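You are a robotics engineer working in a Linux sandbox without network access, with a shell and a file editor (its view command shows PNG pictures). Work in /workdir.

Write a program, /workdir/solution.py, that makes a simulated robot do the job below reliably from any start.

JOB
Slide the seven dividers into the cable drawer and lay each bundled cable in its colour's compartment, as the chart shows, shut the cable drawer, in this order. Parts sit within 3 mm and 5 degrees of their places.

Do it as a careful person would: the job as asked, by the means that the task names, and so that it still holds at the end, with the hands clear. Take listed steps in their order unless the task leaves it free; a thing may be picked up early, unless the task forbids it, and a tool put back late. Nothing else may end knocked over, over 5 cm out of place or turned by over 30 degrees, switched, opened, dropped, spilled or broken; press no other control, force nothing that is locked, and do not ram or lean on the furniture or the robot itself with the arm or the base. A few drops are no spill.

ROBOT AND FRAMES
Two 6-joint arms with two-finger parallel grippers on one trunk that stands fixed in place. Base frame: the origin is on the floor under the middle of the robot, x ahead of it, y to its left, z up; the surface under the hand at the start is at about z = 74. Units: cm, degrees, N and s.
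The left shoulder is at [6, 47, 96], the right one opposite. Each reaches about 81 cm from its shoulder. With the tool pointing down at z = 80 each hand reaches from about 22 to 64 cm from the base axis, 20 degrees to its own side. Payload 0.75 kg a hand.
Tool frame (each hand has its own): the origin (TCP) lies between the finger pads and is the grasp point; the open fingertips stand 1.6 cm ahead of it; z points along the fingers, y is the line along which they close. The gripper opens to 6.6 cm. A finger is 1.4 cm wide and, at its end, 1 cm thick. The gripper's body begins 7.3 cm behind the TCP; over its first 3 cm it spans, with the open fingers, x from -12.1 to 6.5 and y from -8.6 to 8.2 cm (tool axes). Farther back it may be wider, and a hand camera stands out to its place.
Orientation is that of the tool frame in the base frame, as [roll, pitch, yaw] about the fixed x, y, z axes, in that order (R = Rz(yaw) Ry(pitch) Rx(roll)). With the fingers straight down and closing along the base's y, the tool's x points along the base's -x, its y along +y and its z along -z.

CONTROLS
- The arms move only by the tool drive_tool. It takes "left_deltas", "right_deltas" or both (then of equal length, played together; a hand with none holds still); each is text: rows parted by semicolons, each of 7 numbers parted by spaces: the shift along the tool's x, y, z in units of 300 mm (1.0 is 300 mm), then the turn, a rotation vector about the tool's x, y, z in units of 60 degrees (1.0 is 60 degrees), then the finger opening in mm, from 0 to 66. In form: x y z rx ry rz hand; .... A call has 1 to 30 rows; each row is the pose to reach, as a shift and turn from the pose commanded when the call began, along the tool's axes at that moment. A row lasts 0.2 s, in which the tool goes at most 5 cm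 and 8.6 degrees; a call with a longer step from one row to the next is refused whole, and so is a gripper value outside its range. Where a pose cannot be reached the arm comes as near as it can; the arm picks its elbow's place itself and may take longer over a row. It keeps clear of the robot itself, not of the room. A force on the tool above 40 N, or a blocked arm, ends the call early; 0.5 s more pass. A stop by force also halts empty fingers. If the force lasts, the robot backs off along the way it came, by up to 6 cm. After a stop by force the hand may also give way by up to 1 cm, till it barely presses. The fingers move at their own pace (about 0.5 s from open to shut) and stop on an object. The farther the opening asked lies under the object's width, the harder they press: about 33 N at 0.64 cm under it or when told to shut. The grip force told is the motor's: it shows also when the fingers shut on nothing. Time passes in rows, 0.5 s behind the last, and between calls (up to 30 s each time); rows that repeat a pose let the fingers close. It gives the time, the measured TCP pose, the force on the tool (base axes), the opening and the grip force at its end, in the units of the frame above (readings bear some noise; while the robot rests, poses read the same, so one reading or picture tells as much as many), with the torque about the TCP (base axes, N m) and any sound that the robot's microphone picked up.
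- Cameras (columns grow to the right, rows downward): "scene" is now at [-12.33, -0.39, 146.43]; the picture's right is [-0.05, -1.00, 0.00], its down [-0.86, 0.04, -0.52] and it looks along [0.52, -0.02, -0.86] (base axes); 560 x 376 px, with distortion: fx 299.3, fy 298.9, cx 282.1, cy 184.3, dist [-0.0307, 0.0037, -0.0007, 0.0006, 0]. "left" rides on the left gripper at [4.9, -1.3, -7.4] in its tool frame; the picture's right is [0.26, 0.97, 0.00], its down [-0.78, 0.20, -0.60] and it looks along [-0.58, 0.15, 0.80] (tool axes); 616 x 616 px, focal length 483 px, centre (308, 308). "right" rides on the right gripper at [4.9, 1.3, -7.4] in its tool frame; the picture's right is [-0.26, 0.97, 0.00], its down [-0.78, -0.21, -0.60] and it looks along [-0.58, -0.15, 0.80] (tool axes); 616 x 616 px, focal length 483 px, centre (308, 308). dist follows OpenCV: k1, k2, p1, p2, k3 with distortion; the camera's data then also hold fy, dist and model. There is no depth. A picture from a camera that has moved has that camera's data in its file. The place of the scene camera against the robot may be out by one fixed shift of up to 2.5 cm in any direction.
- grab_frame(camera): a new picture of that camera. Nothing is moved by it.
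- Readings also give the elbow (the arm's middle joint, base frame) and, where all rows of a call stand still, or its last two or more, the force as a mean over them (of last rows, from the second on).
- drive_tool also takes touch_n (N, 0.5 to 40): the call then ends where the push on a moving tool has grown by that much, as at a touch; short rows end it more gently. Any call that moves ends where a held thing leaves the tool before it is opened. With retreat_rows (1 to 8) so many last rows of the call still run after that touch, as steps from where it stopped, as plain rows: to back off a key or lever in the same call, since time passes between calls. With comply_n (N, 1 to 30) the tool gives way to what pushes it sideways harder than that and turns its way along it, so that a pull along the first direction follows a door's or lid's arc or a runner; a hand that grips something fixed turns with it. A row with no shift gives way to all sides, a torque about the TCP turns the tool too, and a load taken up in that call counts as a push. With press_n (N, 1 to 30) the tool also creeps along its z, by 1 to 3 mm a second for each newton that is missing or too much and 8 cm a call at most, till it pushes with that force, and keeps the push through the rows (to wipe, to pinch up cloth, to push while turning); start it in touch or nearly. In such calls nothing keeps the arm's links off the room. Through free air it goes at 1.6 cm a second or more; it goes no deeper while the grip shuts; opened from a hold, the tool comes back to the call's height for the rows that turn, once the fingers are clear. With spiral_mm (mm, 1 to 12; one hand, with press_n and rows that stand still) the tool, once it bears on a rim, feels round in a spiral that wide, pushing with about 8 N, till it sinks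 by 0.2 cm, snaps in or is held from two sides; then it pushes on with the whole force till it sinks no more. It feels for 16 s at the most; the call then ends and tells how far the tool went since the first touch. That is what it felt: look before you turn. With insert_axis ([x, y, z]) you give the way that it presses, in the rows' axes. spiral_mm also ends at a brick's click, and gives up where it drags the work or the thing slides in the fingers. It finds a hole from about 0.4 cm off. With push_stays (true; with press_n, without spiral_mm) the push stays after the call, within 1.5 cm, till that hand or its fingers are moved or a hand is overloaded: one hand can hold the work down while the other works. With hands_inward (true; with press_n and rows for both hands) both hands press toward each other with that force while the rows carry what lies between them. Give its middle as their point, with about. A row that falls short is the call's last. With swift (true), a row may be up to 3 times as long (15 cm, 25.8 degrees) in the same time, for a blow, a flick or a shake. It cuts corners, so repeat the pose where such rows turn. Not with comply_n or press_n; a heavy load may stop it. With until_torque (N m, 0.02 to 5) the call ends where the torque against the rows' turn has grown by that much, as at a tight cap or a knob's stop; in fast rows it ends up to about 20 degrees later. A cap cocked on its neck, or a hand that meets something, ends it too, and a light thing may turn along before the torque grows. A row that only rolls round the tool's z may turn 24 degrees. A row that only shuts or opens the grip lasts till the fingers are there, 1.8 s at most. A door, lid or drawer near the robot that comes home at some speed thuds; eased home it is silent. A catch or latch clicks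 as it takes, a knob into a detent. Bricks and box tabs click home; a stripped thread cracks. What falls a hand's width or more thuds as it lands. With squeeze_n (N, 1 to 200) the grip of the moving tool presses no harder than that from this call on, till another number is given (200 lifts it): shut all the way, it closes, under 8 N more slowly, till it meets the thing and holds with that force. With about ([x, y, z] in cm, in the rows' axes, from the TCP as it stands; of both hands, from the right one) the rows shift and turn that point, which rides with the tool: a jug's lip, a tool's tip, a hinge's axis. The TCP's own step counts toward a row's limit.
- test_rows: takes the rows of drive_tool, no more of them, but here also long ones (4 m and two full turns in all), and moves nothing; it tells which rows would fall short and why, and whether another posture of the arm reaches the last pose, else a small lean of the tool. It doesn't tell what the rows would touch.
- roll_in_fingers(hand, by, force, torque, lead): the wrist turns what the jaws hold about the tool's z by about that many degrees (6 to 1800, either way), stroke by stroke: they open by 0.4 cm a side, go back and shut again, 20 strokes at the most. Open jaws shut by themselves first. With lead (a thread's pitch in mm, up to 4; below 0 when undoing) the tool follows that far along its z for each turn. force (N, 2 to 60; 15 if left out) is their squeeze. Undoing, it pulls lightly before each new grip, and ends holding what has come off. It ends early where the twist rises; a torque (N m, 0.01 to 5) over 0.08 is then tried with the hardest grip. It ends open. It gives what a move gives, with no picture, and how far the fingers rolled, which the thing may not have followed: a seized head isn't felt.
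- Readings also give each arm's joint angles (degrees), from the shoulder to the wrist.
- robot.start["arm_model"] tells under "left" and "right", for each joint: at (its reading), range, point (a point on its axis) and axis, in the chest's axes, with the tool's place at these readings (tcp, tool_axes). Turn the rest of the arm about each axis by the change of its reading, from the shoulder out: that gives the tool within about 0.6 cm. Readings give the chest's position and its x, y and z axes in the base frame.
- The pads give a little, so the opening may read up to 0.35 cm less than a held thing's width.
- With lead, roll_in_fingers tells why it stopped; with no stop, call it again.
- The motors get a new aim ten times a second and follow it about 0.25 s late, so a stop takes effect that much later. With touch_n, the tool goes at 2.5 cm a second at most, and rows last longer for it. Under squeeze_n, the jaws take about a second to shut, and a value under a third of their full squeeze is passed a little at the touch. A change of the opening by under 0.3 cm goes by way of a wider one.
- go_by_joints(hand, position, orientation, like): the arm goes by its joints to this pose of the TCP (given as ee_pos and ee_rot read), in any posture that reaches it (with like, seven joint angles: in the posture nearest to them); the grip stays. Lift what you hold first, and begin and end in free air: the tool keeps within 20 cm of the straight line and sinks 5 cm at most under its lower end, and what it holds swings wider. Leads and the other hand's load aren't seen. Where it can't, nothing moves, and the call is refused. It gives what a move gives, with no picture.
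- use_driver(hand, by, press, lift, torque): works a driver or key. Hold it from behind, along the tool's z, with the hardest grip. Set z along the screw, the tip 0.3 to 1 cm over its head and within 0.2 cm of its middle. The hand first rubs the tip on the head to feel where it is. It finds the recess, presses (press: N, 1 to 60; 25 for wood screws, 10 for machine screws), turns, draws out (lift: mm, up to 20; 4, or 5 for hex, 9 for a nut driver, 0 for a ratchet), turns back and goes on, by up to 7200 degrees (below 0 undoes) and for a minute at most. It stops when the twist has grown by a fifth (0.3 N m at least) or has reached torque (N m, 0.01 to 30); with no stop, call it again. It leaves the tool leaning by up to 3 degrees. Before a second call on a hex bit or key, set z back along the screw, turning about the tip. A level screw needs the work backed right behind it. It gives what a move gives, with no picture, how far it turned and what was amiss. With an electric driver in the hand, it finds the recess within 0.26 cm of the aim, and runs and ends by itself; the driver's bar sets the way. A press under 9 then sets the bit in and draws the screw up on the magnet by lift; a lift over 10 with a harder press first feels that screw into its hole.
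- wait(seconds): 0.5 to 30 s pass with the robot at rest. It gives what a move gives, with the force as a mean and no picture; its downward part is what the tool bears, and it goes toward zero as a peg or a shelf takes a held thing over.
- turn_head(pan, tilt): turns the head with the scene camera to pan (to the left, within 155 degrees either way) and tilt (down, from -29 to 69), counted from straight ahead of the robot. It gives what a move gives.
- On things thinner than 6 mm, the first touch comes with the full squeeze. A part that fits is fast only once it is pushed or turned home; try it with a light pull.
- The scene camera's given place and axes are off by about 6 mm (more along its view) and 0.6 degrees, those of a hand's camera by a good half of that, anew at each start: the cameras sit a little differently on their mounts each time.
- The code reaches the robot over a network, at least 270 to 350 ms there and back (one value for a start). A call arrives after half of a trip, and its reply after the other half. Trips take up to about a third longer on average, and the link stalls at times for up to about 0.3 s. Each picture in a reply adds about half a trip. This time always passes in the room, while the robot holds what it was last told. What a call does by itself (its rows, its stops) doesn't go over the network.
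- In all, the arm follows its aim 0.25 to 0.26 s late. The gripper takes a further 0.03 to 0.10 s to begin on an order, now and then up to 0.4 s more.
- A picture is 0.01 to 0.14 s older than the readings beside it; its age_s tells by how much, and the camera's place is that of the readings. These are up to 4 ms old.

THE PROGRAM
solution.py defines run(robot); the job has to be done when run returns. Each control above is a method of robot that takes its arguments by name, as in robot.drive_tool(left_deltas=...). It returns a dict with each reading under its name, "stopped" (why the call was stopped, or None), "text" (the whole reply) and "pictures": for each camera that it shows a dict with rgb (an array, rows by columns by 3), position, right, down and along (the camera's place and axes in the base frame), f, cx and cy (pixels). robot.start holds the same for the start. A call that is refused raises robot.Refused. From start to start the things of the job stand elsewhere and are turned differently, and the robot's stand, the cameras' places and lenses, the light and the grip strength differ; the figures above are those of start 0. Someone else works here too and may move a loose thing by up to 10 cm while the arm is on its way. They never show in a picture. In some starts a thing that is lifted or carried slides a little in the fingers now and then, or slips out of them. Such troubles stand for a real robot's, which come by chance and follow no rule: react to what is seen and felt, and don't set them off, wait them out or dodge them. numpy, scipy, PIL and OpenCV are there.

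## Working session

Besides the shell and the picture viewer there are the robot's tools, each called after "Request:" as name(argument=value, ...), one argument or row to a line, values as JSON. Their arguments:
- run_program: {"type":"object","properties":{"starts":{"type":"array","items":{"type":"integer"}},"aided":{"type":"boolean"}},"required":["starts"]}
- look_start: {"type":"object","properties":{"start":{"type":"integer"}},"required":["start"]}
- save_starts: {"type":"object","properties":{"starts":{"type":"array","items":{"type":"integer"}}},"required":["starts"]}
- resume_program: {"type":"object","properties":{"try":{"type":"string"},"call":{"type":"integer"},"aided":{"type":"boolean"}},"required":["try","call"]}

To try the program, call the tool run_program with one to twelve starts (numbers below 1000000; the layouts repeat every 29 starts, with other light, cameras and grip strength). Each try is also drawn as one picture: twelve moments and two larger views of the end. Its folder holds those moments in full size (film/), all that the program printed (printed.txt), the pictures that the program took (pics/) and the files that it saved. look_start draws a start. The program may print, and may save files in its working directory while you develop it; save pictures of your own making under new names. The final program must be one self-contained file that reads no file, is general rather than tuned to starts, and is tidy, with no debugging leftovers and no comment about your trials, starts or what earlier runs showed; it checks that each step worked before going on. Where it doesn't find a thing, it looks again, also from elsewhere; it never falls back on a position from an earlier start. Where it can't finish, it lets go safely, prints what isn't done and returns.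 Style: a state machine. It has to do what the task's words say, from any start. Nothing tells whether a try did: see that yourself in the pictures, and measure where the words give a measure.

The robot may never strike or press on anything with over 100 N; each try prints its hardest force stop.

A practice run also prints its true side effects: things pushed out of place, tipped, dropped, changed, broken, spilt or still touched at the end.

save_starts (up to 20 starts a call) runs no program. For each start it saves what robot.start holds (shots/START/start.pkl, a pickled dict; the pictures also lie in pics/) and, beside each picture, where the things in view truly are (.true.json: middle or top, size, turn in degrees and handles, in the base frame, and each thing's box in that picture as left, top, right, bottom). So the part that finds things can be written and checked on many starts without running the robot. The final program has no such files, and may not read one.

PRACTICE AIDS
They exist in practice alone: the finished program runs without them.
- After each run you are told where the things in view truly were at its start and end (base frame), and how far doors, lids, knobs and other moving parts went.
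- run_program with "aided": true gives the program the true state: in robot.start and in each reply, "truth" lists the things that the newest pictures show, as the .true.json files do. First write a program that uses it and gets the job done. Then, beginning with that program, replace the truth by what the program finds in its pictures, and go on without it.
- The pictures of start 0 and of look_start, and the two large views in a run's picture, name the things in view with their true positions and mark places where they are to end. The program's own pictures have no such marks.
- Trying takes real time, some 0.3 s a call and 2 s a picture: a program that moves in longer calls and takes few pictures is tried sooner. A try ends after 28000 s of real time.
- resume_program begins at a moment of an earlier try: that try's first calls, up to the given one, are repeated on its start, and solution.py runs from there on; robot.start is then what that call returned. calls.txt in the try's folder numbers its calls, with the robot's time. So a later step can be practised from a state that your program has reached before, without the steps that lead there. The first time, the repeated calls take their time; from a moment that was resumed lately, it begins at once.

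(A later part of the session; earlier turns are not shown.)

```bash
cd /workdir; wc -l src/*.py dev/*.py; cat src/a_head.py src/c_shapes.py src/c_z_room.py
```

```text
    75 src/a_head.py
    46 src/b_kin.py
    82 src/c_shapes.py
    54 src/c_z_room.py
   150 src/d_vision.py
    82 src/e_drawer.py
    63 src/f_divider.py
   129 src/f_z_colour.py
    79 src/f_zz_scene.py
    82 src/f_zzz_stray.py
   280 src/g_arm.py
   202 src/h_dividers.py
    95 src/i_cables.py
   545 src/j_job.py
    70 dev/ba0.py
   111 dev/ba1.py
    37 dev/ba2.py
  1964 dev/base.py
     5 dev/crop.py
     4 dev/ed.py
    18 dev/fake.py
    32 dev/fing.py
    11 dev/ins.py
     6 dev/k.py
    49 dev/lab.py
    12 dev/lay.py
    49 dev/lib0.py
     7 dev/m2.py
    10 dev/mont.py
    11 dev/plot.py
    21 dev/reach.py
    22 dev/rect.py
    33 dev/sc.py
    70 dev/spy.py
     8 dev/st.py
    17 dev/st2.py
    15 dev/st3.py
    19 dev/sum.py
    24 dev/sw.py
     8 dev/t1.py
    16 dev/t_bl.py
     9 dev/t_cab.py
    22 dev/t_cal.py
    21 dev/t_col.py
    15 dev/t_col2.py
    22 dev/t_div.py
    23 dev/t_dr.py
    16 dev/t_far.py
    16 dev/t_fing.py
     6 dev/t_fol.py
    24 dev/t_ho.py
     9 dev/t_k.py
    11 dev/t_lab.py
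    18 dev/t_lag.py
    20 dev/t_lay.py
    17 dev/t_pl.py
     9 dev/t_rep.py
    14 dev/t_sc.py
     8 dev/t_sc0.py
    11 dev/t_sil.py
    15 dev/t_sl.py
    17 dev/t_st.py
    19 dev/t_sv.py
    20 dev/t_take.py
    16 dev/t_tr.py
    11 dev/t_v.py
    36 dev/viz.py
     7 dev/x_cab.py
    32 dev/x_data.py
    26 dev/x_data2.py
    45 dev/x_ins.py
    21 dev/x_probe.py
    17 dev/x_push.py
    17 dev/x_sing.py
  5203 total
"""Fit seven dividers into the cable drawer, sort eight cables into it and shut it.

Lengths are in cm and angles in degrees; poses are 4x4 matrices.  A hand's pose is that of the
point midway between its fingertips, with the tool's axes.
"""
import copy
import itertools
import math

import cv2
import numpy as np
from scipy.optimize import least_squares, linear_sum_assignment
from scipy.spatial.transform import Rotation


# ------------------------------------------------------------------ geometry

def turn(axis, angle):
    c, s = math.cos(math.radians(angle)), math.sin(math.radians(angle))
    return np.array({'x': [[1, 0, 0], [0, c, -s], [0, s, c]],
                     'y': [[c, 0, s], [0, 1, 0], [-s, 0, c]],
                     'z': [[c, -s, 0], [s, c, 0], [0, 0, 1]]}[axis])


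def pose(position=(0, 0, 0), rotation=None):
    T = np.eye(4)
    T[:3, 3] = position
    if rotation is not None:
        T[:3, :3] = rotation
    return T


def inverse(T):
    return pose(-T[:3, :3].T @ T[:3, 3], T[:3, :3].T)


def apply(T, points):
    return np.asarray(points, float) @ T[:3, :3].T + T[:3, 3]


def to_vector(T):
    """Shift and rotation vector of a pose."""
    return np.r_[T[:3, 3], Rotation.from_matrix(T[:3, :3]).as_rotvec(degrees=True)]


def from_vector(v):
    return pose(v[:3], Rotation.from_rotvec(np.array(v[3:]), degrees=True).as_matrix())


def shifted(T, by):
    return pose(by) @ T


def blend(A, B, part):
    return A @ from_vector(part * to_vector(inverse(A) @ B))


def wrap(angle, period=360.0):
    return (angle + period / 2) % period - period / 2


def heading(v):
    return math.degrees(math.atan2(v[1], v[0]))


def level(T, z):
    """The upright pose at height z that lies under this one."""
    return pose([*T[:2, 3], z], turn('z', heading(T[:3, 0])))


def attitude(yaw=0.0, lean=0.0, roll=0.0):
    """Fingers down, then leant so that they point ahead, rolled to the left, and yawed."""
    return turn('z', yaw) @ turn('x', roll) @ turn('y', 180 - lean)


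# ------------------------------------------------------------------ shapes of the things

COLOURS = ('white', 'grey', 'black', 'blue', 'green', 'yellow', 'pink', 'red')
TABLE_Z = 74.0

# The drawer's frame: origin in the middle of its floor, x towards its back.
FLOOR_Z = 75.8
PITCH = 6.0
HALF_INSIDE, BLOCK_X, BLOCK_TOP, WALL_TOP, GROOVE = 7.53, 7.0, 3.6, 4.0, 0.46
PANEL_X, PANEL_Y, PANEL_FOOT, PANEL_TOP = -9.09, 24.96, -0.78, 5.42
SIDE_IN, SIDE_OUT, BACK_OUT = 23.81, 24.78, 8.27
CABINET_X, CABINET_Y, CABINET_OPENING, CABINET_TOP = 7.95, 26.75, 5.8, 7.35
LABEL_WIDTH, LABEL_HEIGHT, LABEL_X, LABEL_Z = 3.63, 1.83, 6.95, 2.235

# A divider's frame: origin in its middle, x along it, z up.
DIVIDER = np.array([14.9, 0.4, 4.0])
DIVIDER_BOX = np.array([-DIVIDER / 2, DIVIDER / 2])


def compartment_y(index):
    return (3.5 - index) * PITCH


def groove_y(index):
    return (3 - index) * PITCH


def box(x0, x1, y0, y1, z0, z1):
    return np.sort([[x0, y0, z0], [x1, y1, z1]], axis=0)


def divider_solids(grooves):
    return [box(-HALF_INSIDE, HALF_INSIDE, groove_y(k) - 0.25, groove_y(k) + 0.25, 0, DIVIDER[2]) for k in grooves]


def label_corners(index):
    corners = np.array([[0, 1, 1], [0, -1, 1], [0, -1, -1], [0, 1, -1]]) * [0, LABEL_WIDTH / 2, LABEL_HEIGHT / 2]
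    return corners + [LABEL_X, compartment_y(index), LABEL_Z]


LABEL_RIMS = np.array([(c[k - 1], c[k]) for c in map(label_corners, range(len(COLOURS))) for k in range(4)])


def drawer_shape():
    """The drawer's clearly visible edges and the solid boxes that may hide them."""
    edges, solids = list(LABEL_RIMS), []
    for index in range(len(COLOURS)):
        low, high = compartment_y(index) + np.array([-1, 1]) * (PITCH - GROOVE) / 2
        edges.append(([BLOCK_X, low, 0], [BLOCK_X, high, 0]))
        solids.append(box(BLOCK_X, HALF_INSIDE, low, high, 0, BLOCK_TOP))
    for s in (-1, 1):
        edges += [([-HALF_INSIDE, s * y, WALL_TOP], [BLOCK_X, s * y, WALL_TOP]) for y in (SIDE_IN, SIDE_OUT)]
        edges.append(([-BLOCK_X, s * SIDE_IN, 0], [BLOCK_X, s * SIDE_IN, 0]))
        edges.append(([PANEL_X, s * PANEL_Y, PANEL_TOP], [-HALF_INSIDE, s * PANEL_Y, PANEL_TOP]))
        solids.append(box(-HALF_INSIDE, BACK_OUT, s * SIDE_IN, s * SIDE_OUT, -0.5, WALL_TOP))
    for x, z in ((BACK_OUT, WALL_TOP), (-HALF_INSIDE, PANEL_TOP), (PANEL_X, PANEL_FOOT)):
        edges.append(([x, -SIDE_IN, z], [x, SIDE_IN, z]))
    solids.append(FRONT_PANEL)
    solids.append(box(-HALF_INSIDE, BACK_OUT, -SIDE_IN, SIDE_IN, -0.5, 0))
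    return np.array(edges, float), solids


FRONT_PANEL = box(PANEL_X, -HALF_INSIDE, -PANEL_Y, PANEL_Y, PANEL_FOOT, PANEL_TOP)
HANDLE = box(-13.1, PANEL_X, -6.5, 6.5, 3.0, 4.2)
CABINET = box(CABINET_X, CABINET_X + 20, -CABINET_Y, CABINET_Y, -2, CABINET_TOP)
CABINET_ROOF = box(CABINET_X, CABINET_X + 20, -CABINET_Y, CABINET_Y, CABINET_OPENING, CABINET_TOP)
CHART = box(CABINET_X + 1, CABINET_X + 20, -23, 23, 0, 42)
DRAWER_EDGES, DRAWER_SOLIDS = drawer_shape()
TRAVEL = 17.0


# The hand's frame: origin between the fingertips.  The finger on the +y side, at no opening:
FINGER = np.array([[0.52, 0, 0], [-0.52, 0, 0], [0.52, 0.25, 0], [-0.52, 0.25, 0], [1.7, 2.75, -6],
                   [1.9, 0.65, -6], [-2.7, 0.6, -6], [-2.7, 1.6, -6], [2.4, 2.9, -7.2], [2.4, 0.7, -7.2]])
FINGER_OUTLINE = np.array([[[0.515, 0, 0], [-0.515, 0, 0]], [[0.515, 0, 0], [0.909, 0.914, -2]],
                           [[-0.515, 0, 0], [-1.229, 0.198, -2]]])


def finger_points(points, side, gap):
    return (np.asarray(points, float) + [0, gap / 2, 0]) * [1, side, 1]


# ------------------------------------------------------------------ keeping clear

HAND_BODY = [box(-3.5, 3.5, -8.6, 8.6, -13, -8.9), box(3, 6.5, -3.5, 3.5, -13, -8.9),
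             box(-12.1, -3, -3.5, 3.5, -16, -9.5), box(-3.5, 3.5, -3.5, 3.5, -24, -13)]
LINK_RADIUS = 4.0
TABLE = box(-100, 200, -200, 200, 0, TABLE_Z)
STAND = [box(-40, 17.9, -70, 70, 0, 83)] + [box(-2, 13, y - 7, y + 7, 0, z + 2) for _, y, z in SHOULDERS.values()]


def box_points(solid, spacing):
    """Points along the edges of a box."""
    axes = [np.linspace(low, high, 2 + int((high - low) / spacing)) for low, high in solid.T]
    points = np.stack(np.meshgrid(*axes), -1).reshape(-1, 3)
    return points[((points == solid[0]) | (points == solid[1])).sum(1) >= 2]


def hand_points(gap):
    ridges = np.array([[FINGER[a], FINGER[b]] for a, b in ((0, 5), (1, 6), (2, 4), (3, 7))])
    finger = np.concatenate([ridges[:, 0] + part * (ridges[:, 1] - ridges[:, 0]) for part in np.arange(0, 1.5, 0.125)])
    return np.concatenate([finger_points(finger, side, gap) for side in (-1, 1)] + [BODY_POINTS])


def hand_solids(gap):
    return HAND_BODY + [box(-0.5 - 0.37 * back, 0.5 + 0.24 * back, side * gap / 2, side * (gap / 2 + 0.25 + 0.42 * back),
                            -back, 1.5 - back) for side in (-1, 1) for back in np.arange(1.5, 9.1, 1.5)]


BODY_POINTS = np.concatenate([box_points(solid, 2.5) for solid in HAND_BODY])


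class Room:
    """What the arms keep clear of: named groups of boxes."""

    def __init__(self):
        self.groups = {}

    def put(self, name, T, boxes):
        self.groups[name] = [(inverse(T @ pose(solid.mean(0))), (solid[1] - solid[0]) / 2) for solid in boxes]

    def remove(self, name):
        self.groups.pop(name, None)

    def clearance(self, points, ignore=()):
        """The least distance from the points (last but one axis) to anything; negative inside it."""
        least = np.full(points.shape[:-2], 20.0)
        low, high = points.reshape(-1, 3).min(0), points.reshape(-1, 3).max(0)
        for frame, half in (solid for name, group in self.groups.items() if name not in ignore for solid in group):
            if (np.abs(apply(frame, (low + high) / 2)) - half - np.abs(frame[:3, :3]) @ (high - low) / 2).max() < 8:
                beyond = np.abs(apply(frame, points)) - half
                distance = np.sqrt(np.square(np.maximum(beyond, 0)).sum(-1)) + np.minimum(beyond.max(-1), 0)
                least = np.minimum(least, distance.min(-1))
        return least
```

```bash
cd /workdir; cat src/j_job.py
```

```text
# ------------------------------------------------------------------ the job

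HEAD_POSES = ((0, 50), (18, 54), (-18, 54), (0, 60))
MOST_SETBACKS = 10

# Views of the drawer for calibrating the left arm: (point looked at, yaws, leans, distance).
CALIBRATION_VIEWS = (((0, 10, 2), (-50, -40, -30), (30, 20, 10), 44),
                     ((0, 14, 2), (10, 0, -10, -20), (20, 30, 10), 36),
                     ((0, 18, 2), (-15, -25, -40), (8, 18, 30), 28),
                     ((2, 14, 2), (-55, -45), (22, 30, 40), 28),
                     ((2, 17, 2), (-25, -35, -45), (38, 30), 22),
                     ((2, 8, 2), (0, -12, -24, -36, -48), (30, 40), 25))


class Job:
    """The state machine.  Each state is a method that returns the next state, or None at the end."""

    def __init__(self, robot):
        self.robot, self.room = robot, Room()
        self.arms = [Arm(robot, side, self.room) for side in ('left', 'right')]
        self.room.put('table', np.eye(4), [TABLE])
        self.room.put('stand', np.eye(4), STAND)
        self.room.put('unseen', np.eye(4), [box(20, 50, -70, 70, 0, 82), box(50, 90, -70, 70, 0, 84)])
        self.open_drawer = self.head_error = self.order = self.table = self.rack = None
        self.uncalibrated, self.depth, self.pushes, self.is_shut = list(self.arms), 0.0, 0, False
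        self.slots, self.filled, self.cables, self.laid, self.blocked = list(range(7)), [], {}, [], []
        self.arm = self.groove = self.colour = self.spot = self.stray = None
        self.misses, self.passes, self.stray_waits = 0, 0, False

    def run(self):
        state, setbacks = self.survey, 0
        while state:
            log(state.__name__, self.robot.n, self.robot.t)  #dbg
            try:
                state = state()
            except (Setback, self.robot.Refused) as trouble:
                print(f'{state.__name__}: {trouble}')
                log('SETBACK', state.__name__, trouble, self.robot.n); save_state(self)  #dbg
                setbacks, self.misses = setbacks + 1, self.misses + 1
                state = self.recover if setbacks < MOST_SETBACKS else self.give_up if state != self.give_up else None
        self.report()

    def report(self):
        undone = [f'the divider of groove {k + 1}' for k in range(7) if k not in self.filled]
        undone += [f'the {colour} cable' for colour in COLOURS if colour not in self.laid]
        undone += [] if self.is_shut else ['shutting the drawer']
        print('Not done: ' + ', '.join(undone) if undone else 'Done.')

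    # What is known of the room

    @property
    def drawer(self):
        return self.open_drawer @ pose([self.depth, 0, 0])

    def furniture(self):
        """The drawer and its cabinet, as things that hide others."""
        return [(self.drawer, DRAWER_SOLIDS + [HANDLE]), (self.open_drawer, [CABINET, CHART])]

    def refresh_room(self):
        self.room.remove('unseen')
        for name, (T, solids) in zip(('drawer', 'cabinet'), self.furniture()):
            self.room.put(name, T, solids)
        self.room.put('dividers', self.drawer, divider_solids(self.filled))
        if self.rack is not None:
            self.room.put('rack', self.rack, rack_solids(self.slots))
        self.room.put('stray', self.stray, [] if self.stray is None else [DIVIDER_BOX])
        for colour in COLOURS:
            self.room.remove(colour)
        for colour, cable in self.cables.items():
            self.room.put(colour, cable, [CABLE_BOX])

    def other(self, arm):
        return self.arms[1 - self.arms.index(arm)]

    def engage(self, arm):
        """Make this the working arm; the other one gets out of its way."""
        self.other(arm).park()
        self.arm = arm
        return arm

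    def head_picture(self, pan, tilt):
        self.robot.turn_head(pan=pan, tilt=tilt)
        picture = Picture(self.robot.grab_frame(camera='scene')['pictures']['scene'])
        if self.head_error is not None:
            picture.camera = picture.camera @ self.head_error
        dump('scene', picture)  #dbg
        return picture

    def sight_drawer(self, picture):
        """The drawer's pose as a hand's picture shows it, or None; notes it if the drawer has slid."""
        for slide in (0.4, 2.5, 8):
            drawer = track_drawer(picture, self.drawer, self.filled, slide)
            if drawer is not None:
                depth = (inverse(self.open_drawer) @ drawer)[0, 3]
                self.depth = depth if depth > 0.5 else 0.0
                self.refresh_room()
                return drawer
        return None

    # Finding things

    def survey(self):
        """Look over the table from the head, from one head pose after another until all is found."""
        for arm in sorted(self.arms, key=lambda a: a is not self.arm):
            arm.park()
        for pan, tilt in HEAD_POSES:
            picture = self.head_picture(pan, tilt)
            if self.find_drawer(picture) and self.find_loose_things(picture):
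                return self.calibrate if self.uncalibrated else self.choose
        raise Setback('not everything is in sight')

    def find_drawer(self, picture):
        if self.open_drawer is None:
            found = locate_drawer(picture)
            if found is None:
                return False
            self.open_drawer, self.head_error = found[0], inverse(picture.camera) @ found[1]
            picture.camera = found[1]
        self.order = self.order or read_chart(picture, self.open_drawer)
        return self.order is not None

    def find_loose_things(self, picture):
        rack = locate_rack(picture, self.slots, self.furniture())
        self.rack = self.rack if rack is None else rack
        plan = Plan(picture, pose([46, 0, CABLE_Z]), 27, 70, 0.3, self.furniture())
        self.table = plan.keep_to_table()
        self.cables = find_cables(plan, [colour for colour in COLOURS if colour not in self.laid])
        self.refresh_room()
        return (rack is not None or not self.slots) and (len(self.filled) < 7 or len(self.cables) + len(self.laid) == len(COLOURS))

    def calibrate(self):
        """Learn where an arm's hand and camera truly are by looking at the drawer from several postures."""
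        arm, pictures = self.engage(self.uncalibrated[0]), []
        for target, yaws, leans, distance in CALIBRATION_VIEWS:
            attitudes = [attitude(yaw * arm.sign, lean) for yaw in yaws for lean in leans]
            q = arm.viewpoint(apply(self.drawer, np.multiply(target, [1, arm.sign, 1])), attitudes, distance)
            if q is not None:
                arm.travel(q, OPEN)
                pictures.append(arm.look())
        mount = fit_mount(pictures, arm.mount, arm.gap) if pictures else None
        if mount is None:
            raise Setback(f'the {arm.side} camera does not show its fingers')
        arm.mount = mount
        dump('calibrate', arm.side, mount, arm.gap, self.drawer, *pictures)  #dbg
        for _ in range(2):
            sightings = []
            for picture in pictures:
                picture.mask_fingers(mount, arm.gap)
                fit = fit_drawer(picture, inverse(arm.pose_at(picture.joints) @ mount) @ self.drawer, self.order)
                sightings += [(picture.joints, self.drawer @ inverse(fit.T))] if fit else []
            errors = arm.calibrate(sightings) if len(sightings) >= 3 else np.zeros(0)
            log('  calibrated', len(pictures), errors, arm.offsets, arm.shift)  #dbg
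        if (errors < 0.5).sum() < 3:
            raise Setback(f'the {arm.side} camera does not show the drawer well enough')
        self.uncalibrated.remove(arm)
        self.room.put('stand', pose(arm.shift), STAND)
        return self.calibrate if self.uncalibrated else self.choose

    def choose(self):
        """Go on with the first step of the job that is not done."""
        self.refresh_room()
        if self.depth > 0 and not self.blocked and len(self.laid) < len(COLOURS):
            return self.reopen
        for arm in self.arms:
            if arm.held is not None:
                self.arm = arm
                return self.lay_cable if len(self.filled) == 7 else self.carry_divider
        if len(self.filled) + len(self.slots) < 7 and not (self.slots and self.stray_waits):
            return self.find_stray
        if len(self.filled) < 7:
            return self.take_divider
        if len(self.laid) < len(COLOURS):
            return self.take_cable if self.cables else self.survey
        return self.shut

    def nearest_arms(self, T):
        return sorted(self.arms, key=lambda arm: -arm.sign * T[1, 3])

    def pick_plan(self, plans):
        """The first of these plans; after setbacks a later one, so that the same thing is not tried over and over."""
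        plans = list(itertools.islice(plans, 1 + self.misses // 2))
        return plans[-1] if plans else None

    # Dividers

    def empty_grooves(self):
        return [groove for groove in range(7) if groove not in self.filled]

    def fitting_grips(self, arm):
        """The grips with which this arm can fill some empty groove, those for the leftmost first."""
        for groove, grip in itertools.product(self.empty_grooves(), FITTING_GRIPS):
            if fitting_posture(arm, self.drawer, groove, inverse(grip)) is not None:
                yield grip

    def divider_plans(self, dividers, arms):
        """Ways to take a divider, which is given in each pose that it may be faced in: (arm, pose, grip, posture)."""
        for arm in arms:
            for grip in [*itertools.islice(self.fitting_grips(arm), 2), *PLAIN_GRIPS, *CROSS_GRIPS]:
                for divider in dividers:
                    q = taking_posture(arm, divider, grip) if (divider @ grip)[2, 2] < -0.6 else None
                    if q is not None:
                        yield arm, divider, grip, q

    def take_divider(self):
        """Find the leftmost divider in the rack and lift it out."""
        divider = self.rack @ in_slot(self.slots[0])
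        arm = self.engage(next(self.divider_plans([divider], self.nearest_arms(divider)), self.nearest_arms(divider))[0])
        arm.travel(side_view(arm, divider), OPEN)
        rack, score = fit_rack(arm.look(), self.rack, self.slots, 8, self.furniture())
        log('  rack', self.slots[0], to_vector(inverse(self.rack) @ rack)[[0, 1, 5]], round(float(score), 2), 'true', true_offset(arm, rack @ in_slot(self.slots[0])))  #dbg
        if score < 0.3 or np.linalg.norm((rack - self.rack)[:3, 3]) > 2:
            raise Setback('the rack is not where it was')
        self.rack = rack
        self.refresh_room()
        plan = self.pick_plan(self.divider_plans([rack @ in_slot(self.slots[0])], [arm]))
        if plan is None:
            raise Setback('the next divider is out of reach')
        take_divider(*plan)
        self.slots.pop(0)
        return self.lift_divider

    def lift_divider(self):
        self.passes, self.stray_waits = 0, False
        self.refresh_room()
        self.arm.rise(5)
        return self.carry_divider

    def look_down_on(self, point):
        """Pictures of a place on the table from several sides, by the hand that gets the most of them."""
        sides = ((-60, -45, -30), (60, 45, 30), (0, -15, 15))
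        views = {arm: [q for yaws in sides for q in [arm.viewpoint(point, [
            attitude(yaw - 11 * arm.sign, lean) for yaw in yaws for lean in (0, -10, 10, 20, 30)], 30)] if q is not None]
            for arm in self.nearest_arms(pose(point))}
        arm, pictures = self.engage(max(views, key=lambda a: len(views[a]))), []
        for q in views[arm]:
            arm.travel(q, OPEN)
            pictures.append(arm.look())
        return pictures

    def find_stray(self):
        """Search for a divider that is neither in the rack nor in a groove: from the head, then with a hand."""
        self.stray = None
        for arm in self.arms:
            arm.park()
        known = [(self.rack, rack_solids(self.slots)), (self.drawer, divider_solids(self.filled))]
        glimpse, score = find_stray_divider([self.head_picture(*HEAD_POSES[0])], np.array([42, -5, TABLE_Z]), [22, 58], known)
        log('  glimpse', glimpse[:3, 3], score)  #dbg
        places = [glimpse[:3, 3]] * int(score > 0.15) + [self.rack[:3, 3]] + [apply(self.drawer, [0, y, 2]) for y in (12, -12)]
        for place in places:
            pictures = self.look_down_on(place)
            if len(pictures) > 1:
                rack, score = fit_rack(pictures[-1], self.rack, self.slots, 4, self.furniture())
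                known[0] = (rack if score > 0.5 else self.rack, rack_solids(self.slots))
                stray, score = find_stray_divider(pictures, place, [13, 13], known)
                log('  STRAY', self.robot.n, stray[:3, 3], eul(stray), score, 'true', true_stray(self.arm, stray))  #dbg
                if score > 0.08:
                    self.stray = stray
                    return self.take_stray
        self.stray_waits = True
        raise Setback('a divider is missing')

    def take_stray(self):
        self.refresh_room()
        plan = self.pick_plan(self.divider_plans([self.stray @ flip for flip in FLIPS], self.nearest_arms(self.stray)))
        if plan is None:
            self.stray_waits = True
            raise Setback('the fingers find no room round the dropped divider')
        log('  stray grip', plan[0].side, to_vector(plan[2]))  #dbg
        self.engage(plan[0])
        take_divider(*plan)
        self.stray = None
        return self.lift_divider

    def carry_divider(self):
        """Take the held divider to an empty groove if the hand and its grip suit one, else pass it on."""
        arm = self.arm
        if not see_held_divider(arm, arm.look()):
            log('   not seen')  #dbg
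        for self.groove in self.empty_grooves() if suits_fitting(arm.held) else []:
            q = fitting_posture(arm, self.drawer, self.groove, arm.held)
            if q is not None:
                self.engage(arm).travel(q)
                return self.fit_divider
        return self.hand_over

    def hand_over(self):
        """Hold the divider out across the middle; the other hand takes it by a free edge."""
        giver, taker = self.arm, self.other(self.arm)
        self.passes += 1
        if self.passes % 5 == 0:
            raise Setback('neither hand gets a grip that suits a groove')
        grip = next(self.fitting_grips(taker), PLAIN_GRIPS[0])
        for giving, place in handovers(giver, taker, grip, self.open_drawer[0, 3] - 21):
            q = giver.posture_for([giving, giving @ pose([0, 0, -7])], 1.5)
            if q is not None and taking_posture(taker, place, grip, 0) is not None and side_view(taker, place) is not None:
                break
        else:
            raise Setback('the hands cannot meet')
        faced = inverse(giver.held) @ inverse(giving) @ place
        log('  pass', giver.side, place[:3, 3], eul(place), q)  #dbg
        giver.travel(q)
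        see_held_divider(giver, giver.look())
        giver.move(place @ inverse(giver.held @ faced))
        divider = giver.pose @ giver.held @ faced
        self.room.put('given', divider, [DIVIDER_BOX])
        self.room.put('hand', giver.pose, hand_solids(giver.gap))
        self.arm = taker
        taker.travel(side_view(taker, divider), OPEN)
        divider = sight_divider(taker, divider, WIDE_SEARCH, [1, 1, 1, 2, 2, 2])
        self.room.put('given', divider, [DIVIDER_BOX])
        take_divider(taker, divider, grip, taking_posture(taker, divider, grip, 0))
        self.arm = giver
        giver.let_go(giver.gap + 1.5)
        giver.move(giver.pose @ pose([0, 0, -3]), giver.pose @ pose([0, 0, -7]))
        self.room.put('hand', taker.pose, hand_solids(taker.gap))
        self.engage(taker)
        self.room.remove('hand')
        self.room.remove('given')
        return self.carry_divider

    def fit_divider(self):
        Insertion(self.arm, self.drawer, self.groove, self.filled).run()
        return self.leave_divider

    def leave_divider(self):
        arm = self.arm
        arm.let_go(2.0)
        self.room.put('dividers', self.drawer, divider_solids(self.filled + [self.groove]))
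        arm.move(arm.pose @ pose([0, 0, -1.5]), shifted(arm.pose, [-2, 0, 5]), touching=True)
        return self.check_divider

    def look_into_drawer(self, y, height=11):
        """A picture by the working hand from above the drawer's front, about this far to the left in it."""
        arm = self.arm
        views = (self.drawer @ pose([-7 - k / 2, y + arm.sign * k / 2, height], attitude(-arm.sign * k, lean))
                 for k in range(0, 20, 2) for lean in (20, 30))
        arm.travel(next((q for q in (arm.posture_for([T], 2, gap=OPEN) for T in views) if q is not None), None), OPEN)
        return arm.look()

    def check_divider(self):
        """See that the divider stands on the floor in its groove; if two views show it high, press it home."""
        arm, groove, high = self.arm, self.groove, []
        for offset, height in ((6.5, 11), (5, 13), (8, 11), (-3, 12)):
            picture = self.look_into_drawer(np.clip(groove_y(groove) + arm.sign * offset, -23, 23), height)
            drawer = self.sight_drawer(picture)
            self.room.put('dividers', self.drawer, divider_solids(self.filled + [groove]))
            feet = None if drawer is None else seat_of(picture, drawer, groove, self.filled)
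            log('  DIVIDER', groove, arm.side, feet, 'true', true_divider(arm, groove))  #dbg
            if feet is not None and feet.max() < 0.25:
                self.filled.append(groove)
                self.misses = 0
                return self.choose
            high += [] if feet is None else [feet]
            if len(high) == 2:
                return self.press_home(drawer, np.mean(high, axis=0))
        raise Setback('the divider does not show in its groove')

    def press_home(self, drawer, feet):
        self.passes += 1
        if self.passes % 5 == 0:
            raise Setback('the divider does not go down to the floor')
        arm, grip = self.arm, FITTING_GRIPS[1]
        slope = math.degrees((feet[0] - feet[1]) / DIVIDER[0])
        divider = drawer @ in_groove(self.groove, 0, feet.mean()) @ pose(rotation=turn('y', slope))
        take_divider(arm, divider, grip, arm.posture_for([divider @ grip @ STAND_OFF, divider @ grip], gap=opening_for(grip)))
        arm.move(drawer @ in_groove(self.groove, -0.4, -0.4) @ inverse(arm.held), step=0.3, touching=True)
        return self.leave_divider

    # Cables

    def compartment(self, colour, drawer=None):
        return (self.drawer if drawer is None else drawer) @ in_compartment(self.order.index(colour))

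    def direct_plan(self, colour, cable):
        """How one arm can take this cable straight to its compartment: (arm, grip, picking); or None."""
        place = self.compartment(colour)
        for arm in self.nearest_arms(place):
            for grip in cable_grips(arm, (20, 26, 32, 38, 44, 50)):
                if laying(arm, place, inverse(grip), DRAWER_DROPS[-1:]):
                    pick = picking(arm, cable, grip, colour, 0.5)
                    if pick:
                        return arm, grip, pick
        return None

    def free_spots(self, colour):
        """Places on the table where a cable would lie well clear of all else, the most central first."""
        outline = box_points(CABLE_BOX, 1.0)
        for y in (0, 4, -4, 8, -8, 12, -12, 17, -17, 22, -22, 28, -28):
            for back, yaw in ((21, 0), (24, 0), (22, 45), (22, -45), (21, 90), (26, 90)):
                spot = pose([self.open_drawer[0, 3] - back, y, CABLE_Z], turn('z', yaw))
                points = apply(spot, outline)
                if (self.room.clearance(points, ('table', colour)) > 1.5 and
                        min(cv2.pointPolygonTest(self.table, tuple(p), True) for p in points[:, :2]) > 2):
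                    yield spot

    def relay_plan(self, colour):
        """How a cable can be moved to a place from which it gets to its compartment: (arm, grip, picking, place); or None."""
        options = ((arm, grip, picking(arm, self.cables[colour], grip, colour, 0.5))
                   for arm in self.nearest_arms(self.cables[colour])
                   for grip in cable_grips(arm, (15, 5, 25, 35, 44)))
        picks = list(itertools.islice((option for option in options if option[2]), 6))
        self.room.remove(colour)
        try:
            for spot in self.free_spots(colour) if picks else []:
                if self.depth > 0 or self.direct_plan(colour, spot):
                    for (arm, grip, pick), faced in itertools.product(picks, (spot, spot @ END_FOR_END)):
                        if laying(arm, faced, inverse(grip), TABLE_DROPS):
                            return arm, grip, pick, faced
            return None
        finally:
            self.refresh_room()

    def cable_plans(self):
        waiting = [colour for colour in self.order if colour in self.cables]
        for colour in [] if self.blocked else waiting:
            plan = self.direct_plan(colour, self.cables[colour])
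            if plan:
                yield colour, *plan, None
        for colour in self.blocked or waiting:
            plan = self.relay_plan(colour) if colour in self.cables else None
            if plan:
                yield colour, *plan

    def take_cable(self):
        """Pick up a cable: one that can go straight to its compartment if there is one, else one to move nearer."""
        plan = next(self.cable_plans(), None)
        if plan is None and not self.blocked:
            return self.make_room
        if plan is None:
            self.blocked = []
            raise Setback('no cable can be reached')
        colour, arm, grip, (q, guess, opening), self.spot = plan
        log('  plan', colour, arm.side, to_vector(grip)[[0, 2]], grip[:3, 2], opening, 'spot', None if self.spot is None else self.spot[:2, 3])  #dbg
        self.engage(arm).travel(q, opening)
        cable = sight_cable(arm, guess, colour, self.furniture())
        if cable is None:
            raise Setback(f'the {colour} cable is not where it was')
        self.cables[colour], off = cable, to_vector(inverse(guess) @ cable)
        if np.linalg.norm(off[:3]) > 1.3 or abs(off[5]) > 10:
            return self.choose
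        self.colour = colour
        del self.cables[colour]
        self.refresh_room()
        take_cable(arm, cable, grip)
        return self.lay_cable

    def lay_cable(self):
        arm, colour = self.arm, self.colour
        place, drops = (self.compartment(colour), DRAWER_DROPS) if self.spot is None else (self.spot, TABLE_DROPS)
        plan = laying(arm, place, arm.held, drops, arm.gap)
        if plan is None:
            raise Setback(f'the {colour} cable cannot be laid down as it is held')
        arm.travel(plan[0])
        log('  drop', to_vector(inverse(place) @ plan[1])[:3])  #dbg
        set_down(arm, plan[1])
        if self.spot is None:
            return self.check_cable
        self.cables[colour] = self.spot
        self.blocked = [other for other in self.blocked if other != colour]
        return self.choose

    def check_cable(self):
        """See that the cable lies in its compartment, front to back."""
        colour = self.colour
        picture = self.look_into_drawer(compartment_y(self.order.index(colour)))
        drawer = self.sight_drawer(picture)
        drawer = self.drawer if drawer is None else drawer
        place = self.compartment(colour, drawer)
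        cable, score = fit_cable(picture, place, colour, 1.5, 18, [(drawer, [FRONT_PANEL])])
        off = to_vector(inverse(place) @ cable)
        log('  CABLE', colour, self.arm.side, off[[0, 1, 5]], round(float(score), 2), 'true', true_laid(self.arm, colour))  #dbg
        if score < 0.2 or abs(off[0]) > 2.6 or abs(off[1]) > 1.6:
            raise Setback(f'the {colour} cable does not lie in its compartment')
        self.laid.append(colour)
        self.misses = 0
        return self.choose

    # The drawer

    def slide(self, depth, beyond):
        """Ease the drawer to this depth, aiming a little beyond it, and note where it gets to."""
        plan = sliding([arm for arm in self.nearest_arms(self.drawer) if arm.held is None], self.open_drawer, self.depth, depth)
        if plan is None:
            raise Setback('the drawer is out of reach')
        arm, q, start, end, retreat = plan
        inward = self.open_drawer[:3, 0]
        self.engage(arm).travel(q, SHUT)
        arm.move(start, step=1.0)
        arm.move(shifted(end, 2 * np.sign(self.depth - depth) * inward), step=0.8, touching=True)
        arm.move(shifted(end, beyond * inward), step=0.25, touching=True)
        short = (end - arm.pose)[:3, 3] @ inward
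        log('  slid', depth, 'short', short, 'F', arm.force)  #dbg
        arm.move(shifted(arm.pose, retreat), touching=True)
        self.depth = depth if abs(short) < 0.8 or short * beyond < 0 else depth - short
        self.refresh_room()

    def make_room(self):
        """Push the drawer part of the way in, to get at cables that lie against its front."""
        self.pushes += 1
        if self.pushes > 3:
            raise Setback('no cable can be reached')
        self.slide(8.0, 0.0)
        self.blocked = list(self.cables)
        return self.choose

    def reopen(self):
        self.slide(0.0, -0.8)
        self.sight_drawer(self.look_into_drawer(9 * self.arm.sign))
        if self.depth > 0:
            raise Setback('the drawer has not come fully open')
        return self.choose

    def shut(self):
        self.slide(TRAVEL, 0.9)
        if self.depth < TRAVEL:
            raise Setback('the drawer stops short of shut')
        self.arm.park()
        self.is_shut = True
        return None

    # Trouble

    def recover(self):
        """Get the hands free of whatever they are near, then look at everything again."""
        for arm in sorted(self.arms, key=lambda a: a is not self.arm):
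            if arm.held is None or arm.gap < 0.1:
                arm.let_go(max(arm.gap, arm.opening, 1.5) if arm.gap < 1 else min(OPEN, arm.gap + LETTING_GO))
            if arm.pose[2, 3] < FLOOR_Z + 9:
                arm.rise(5)
        self.room.remove('hand')
        self.room.remove('given')
        return self.survey if all(arm.held is None for arm in self.arms) else self.choose

    def give_up(self):
        """Lay down whatever is held on a free part of the table and stand clear."""
        for arm in self.arms:
            arm.park()
        return None


def run(robot):
    robot = Spy(robot)  #dbg
    job = Job(robot)  #dbg
    return dev_run(job)  #dbg
    Job(robot).run()
```

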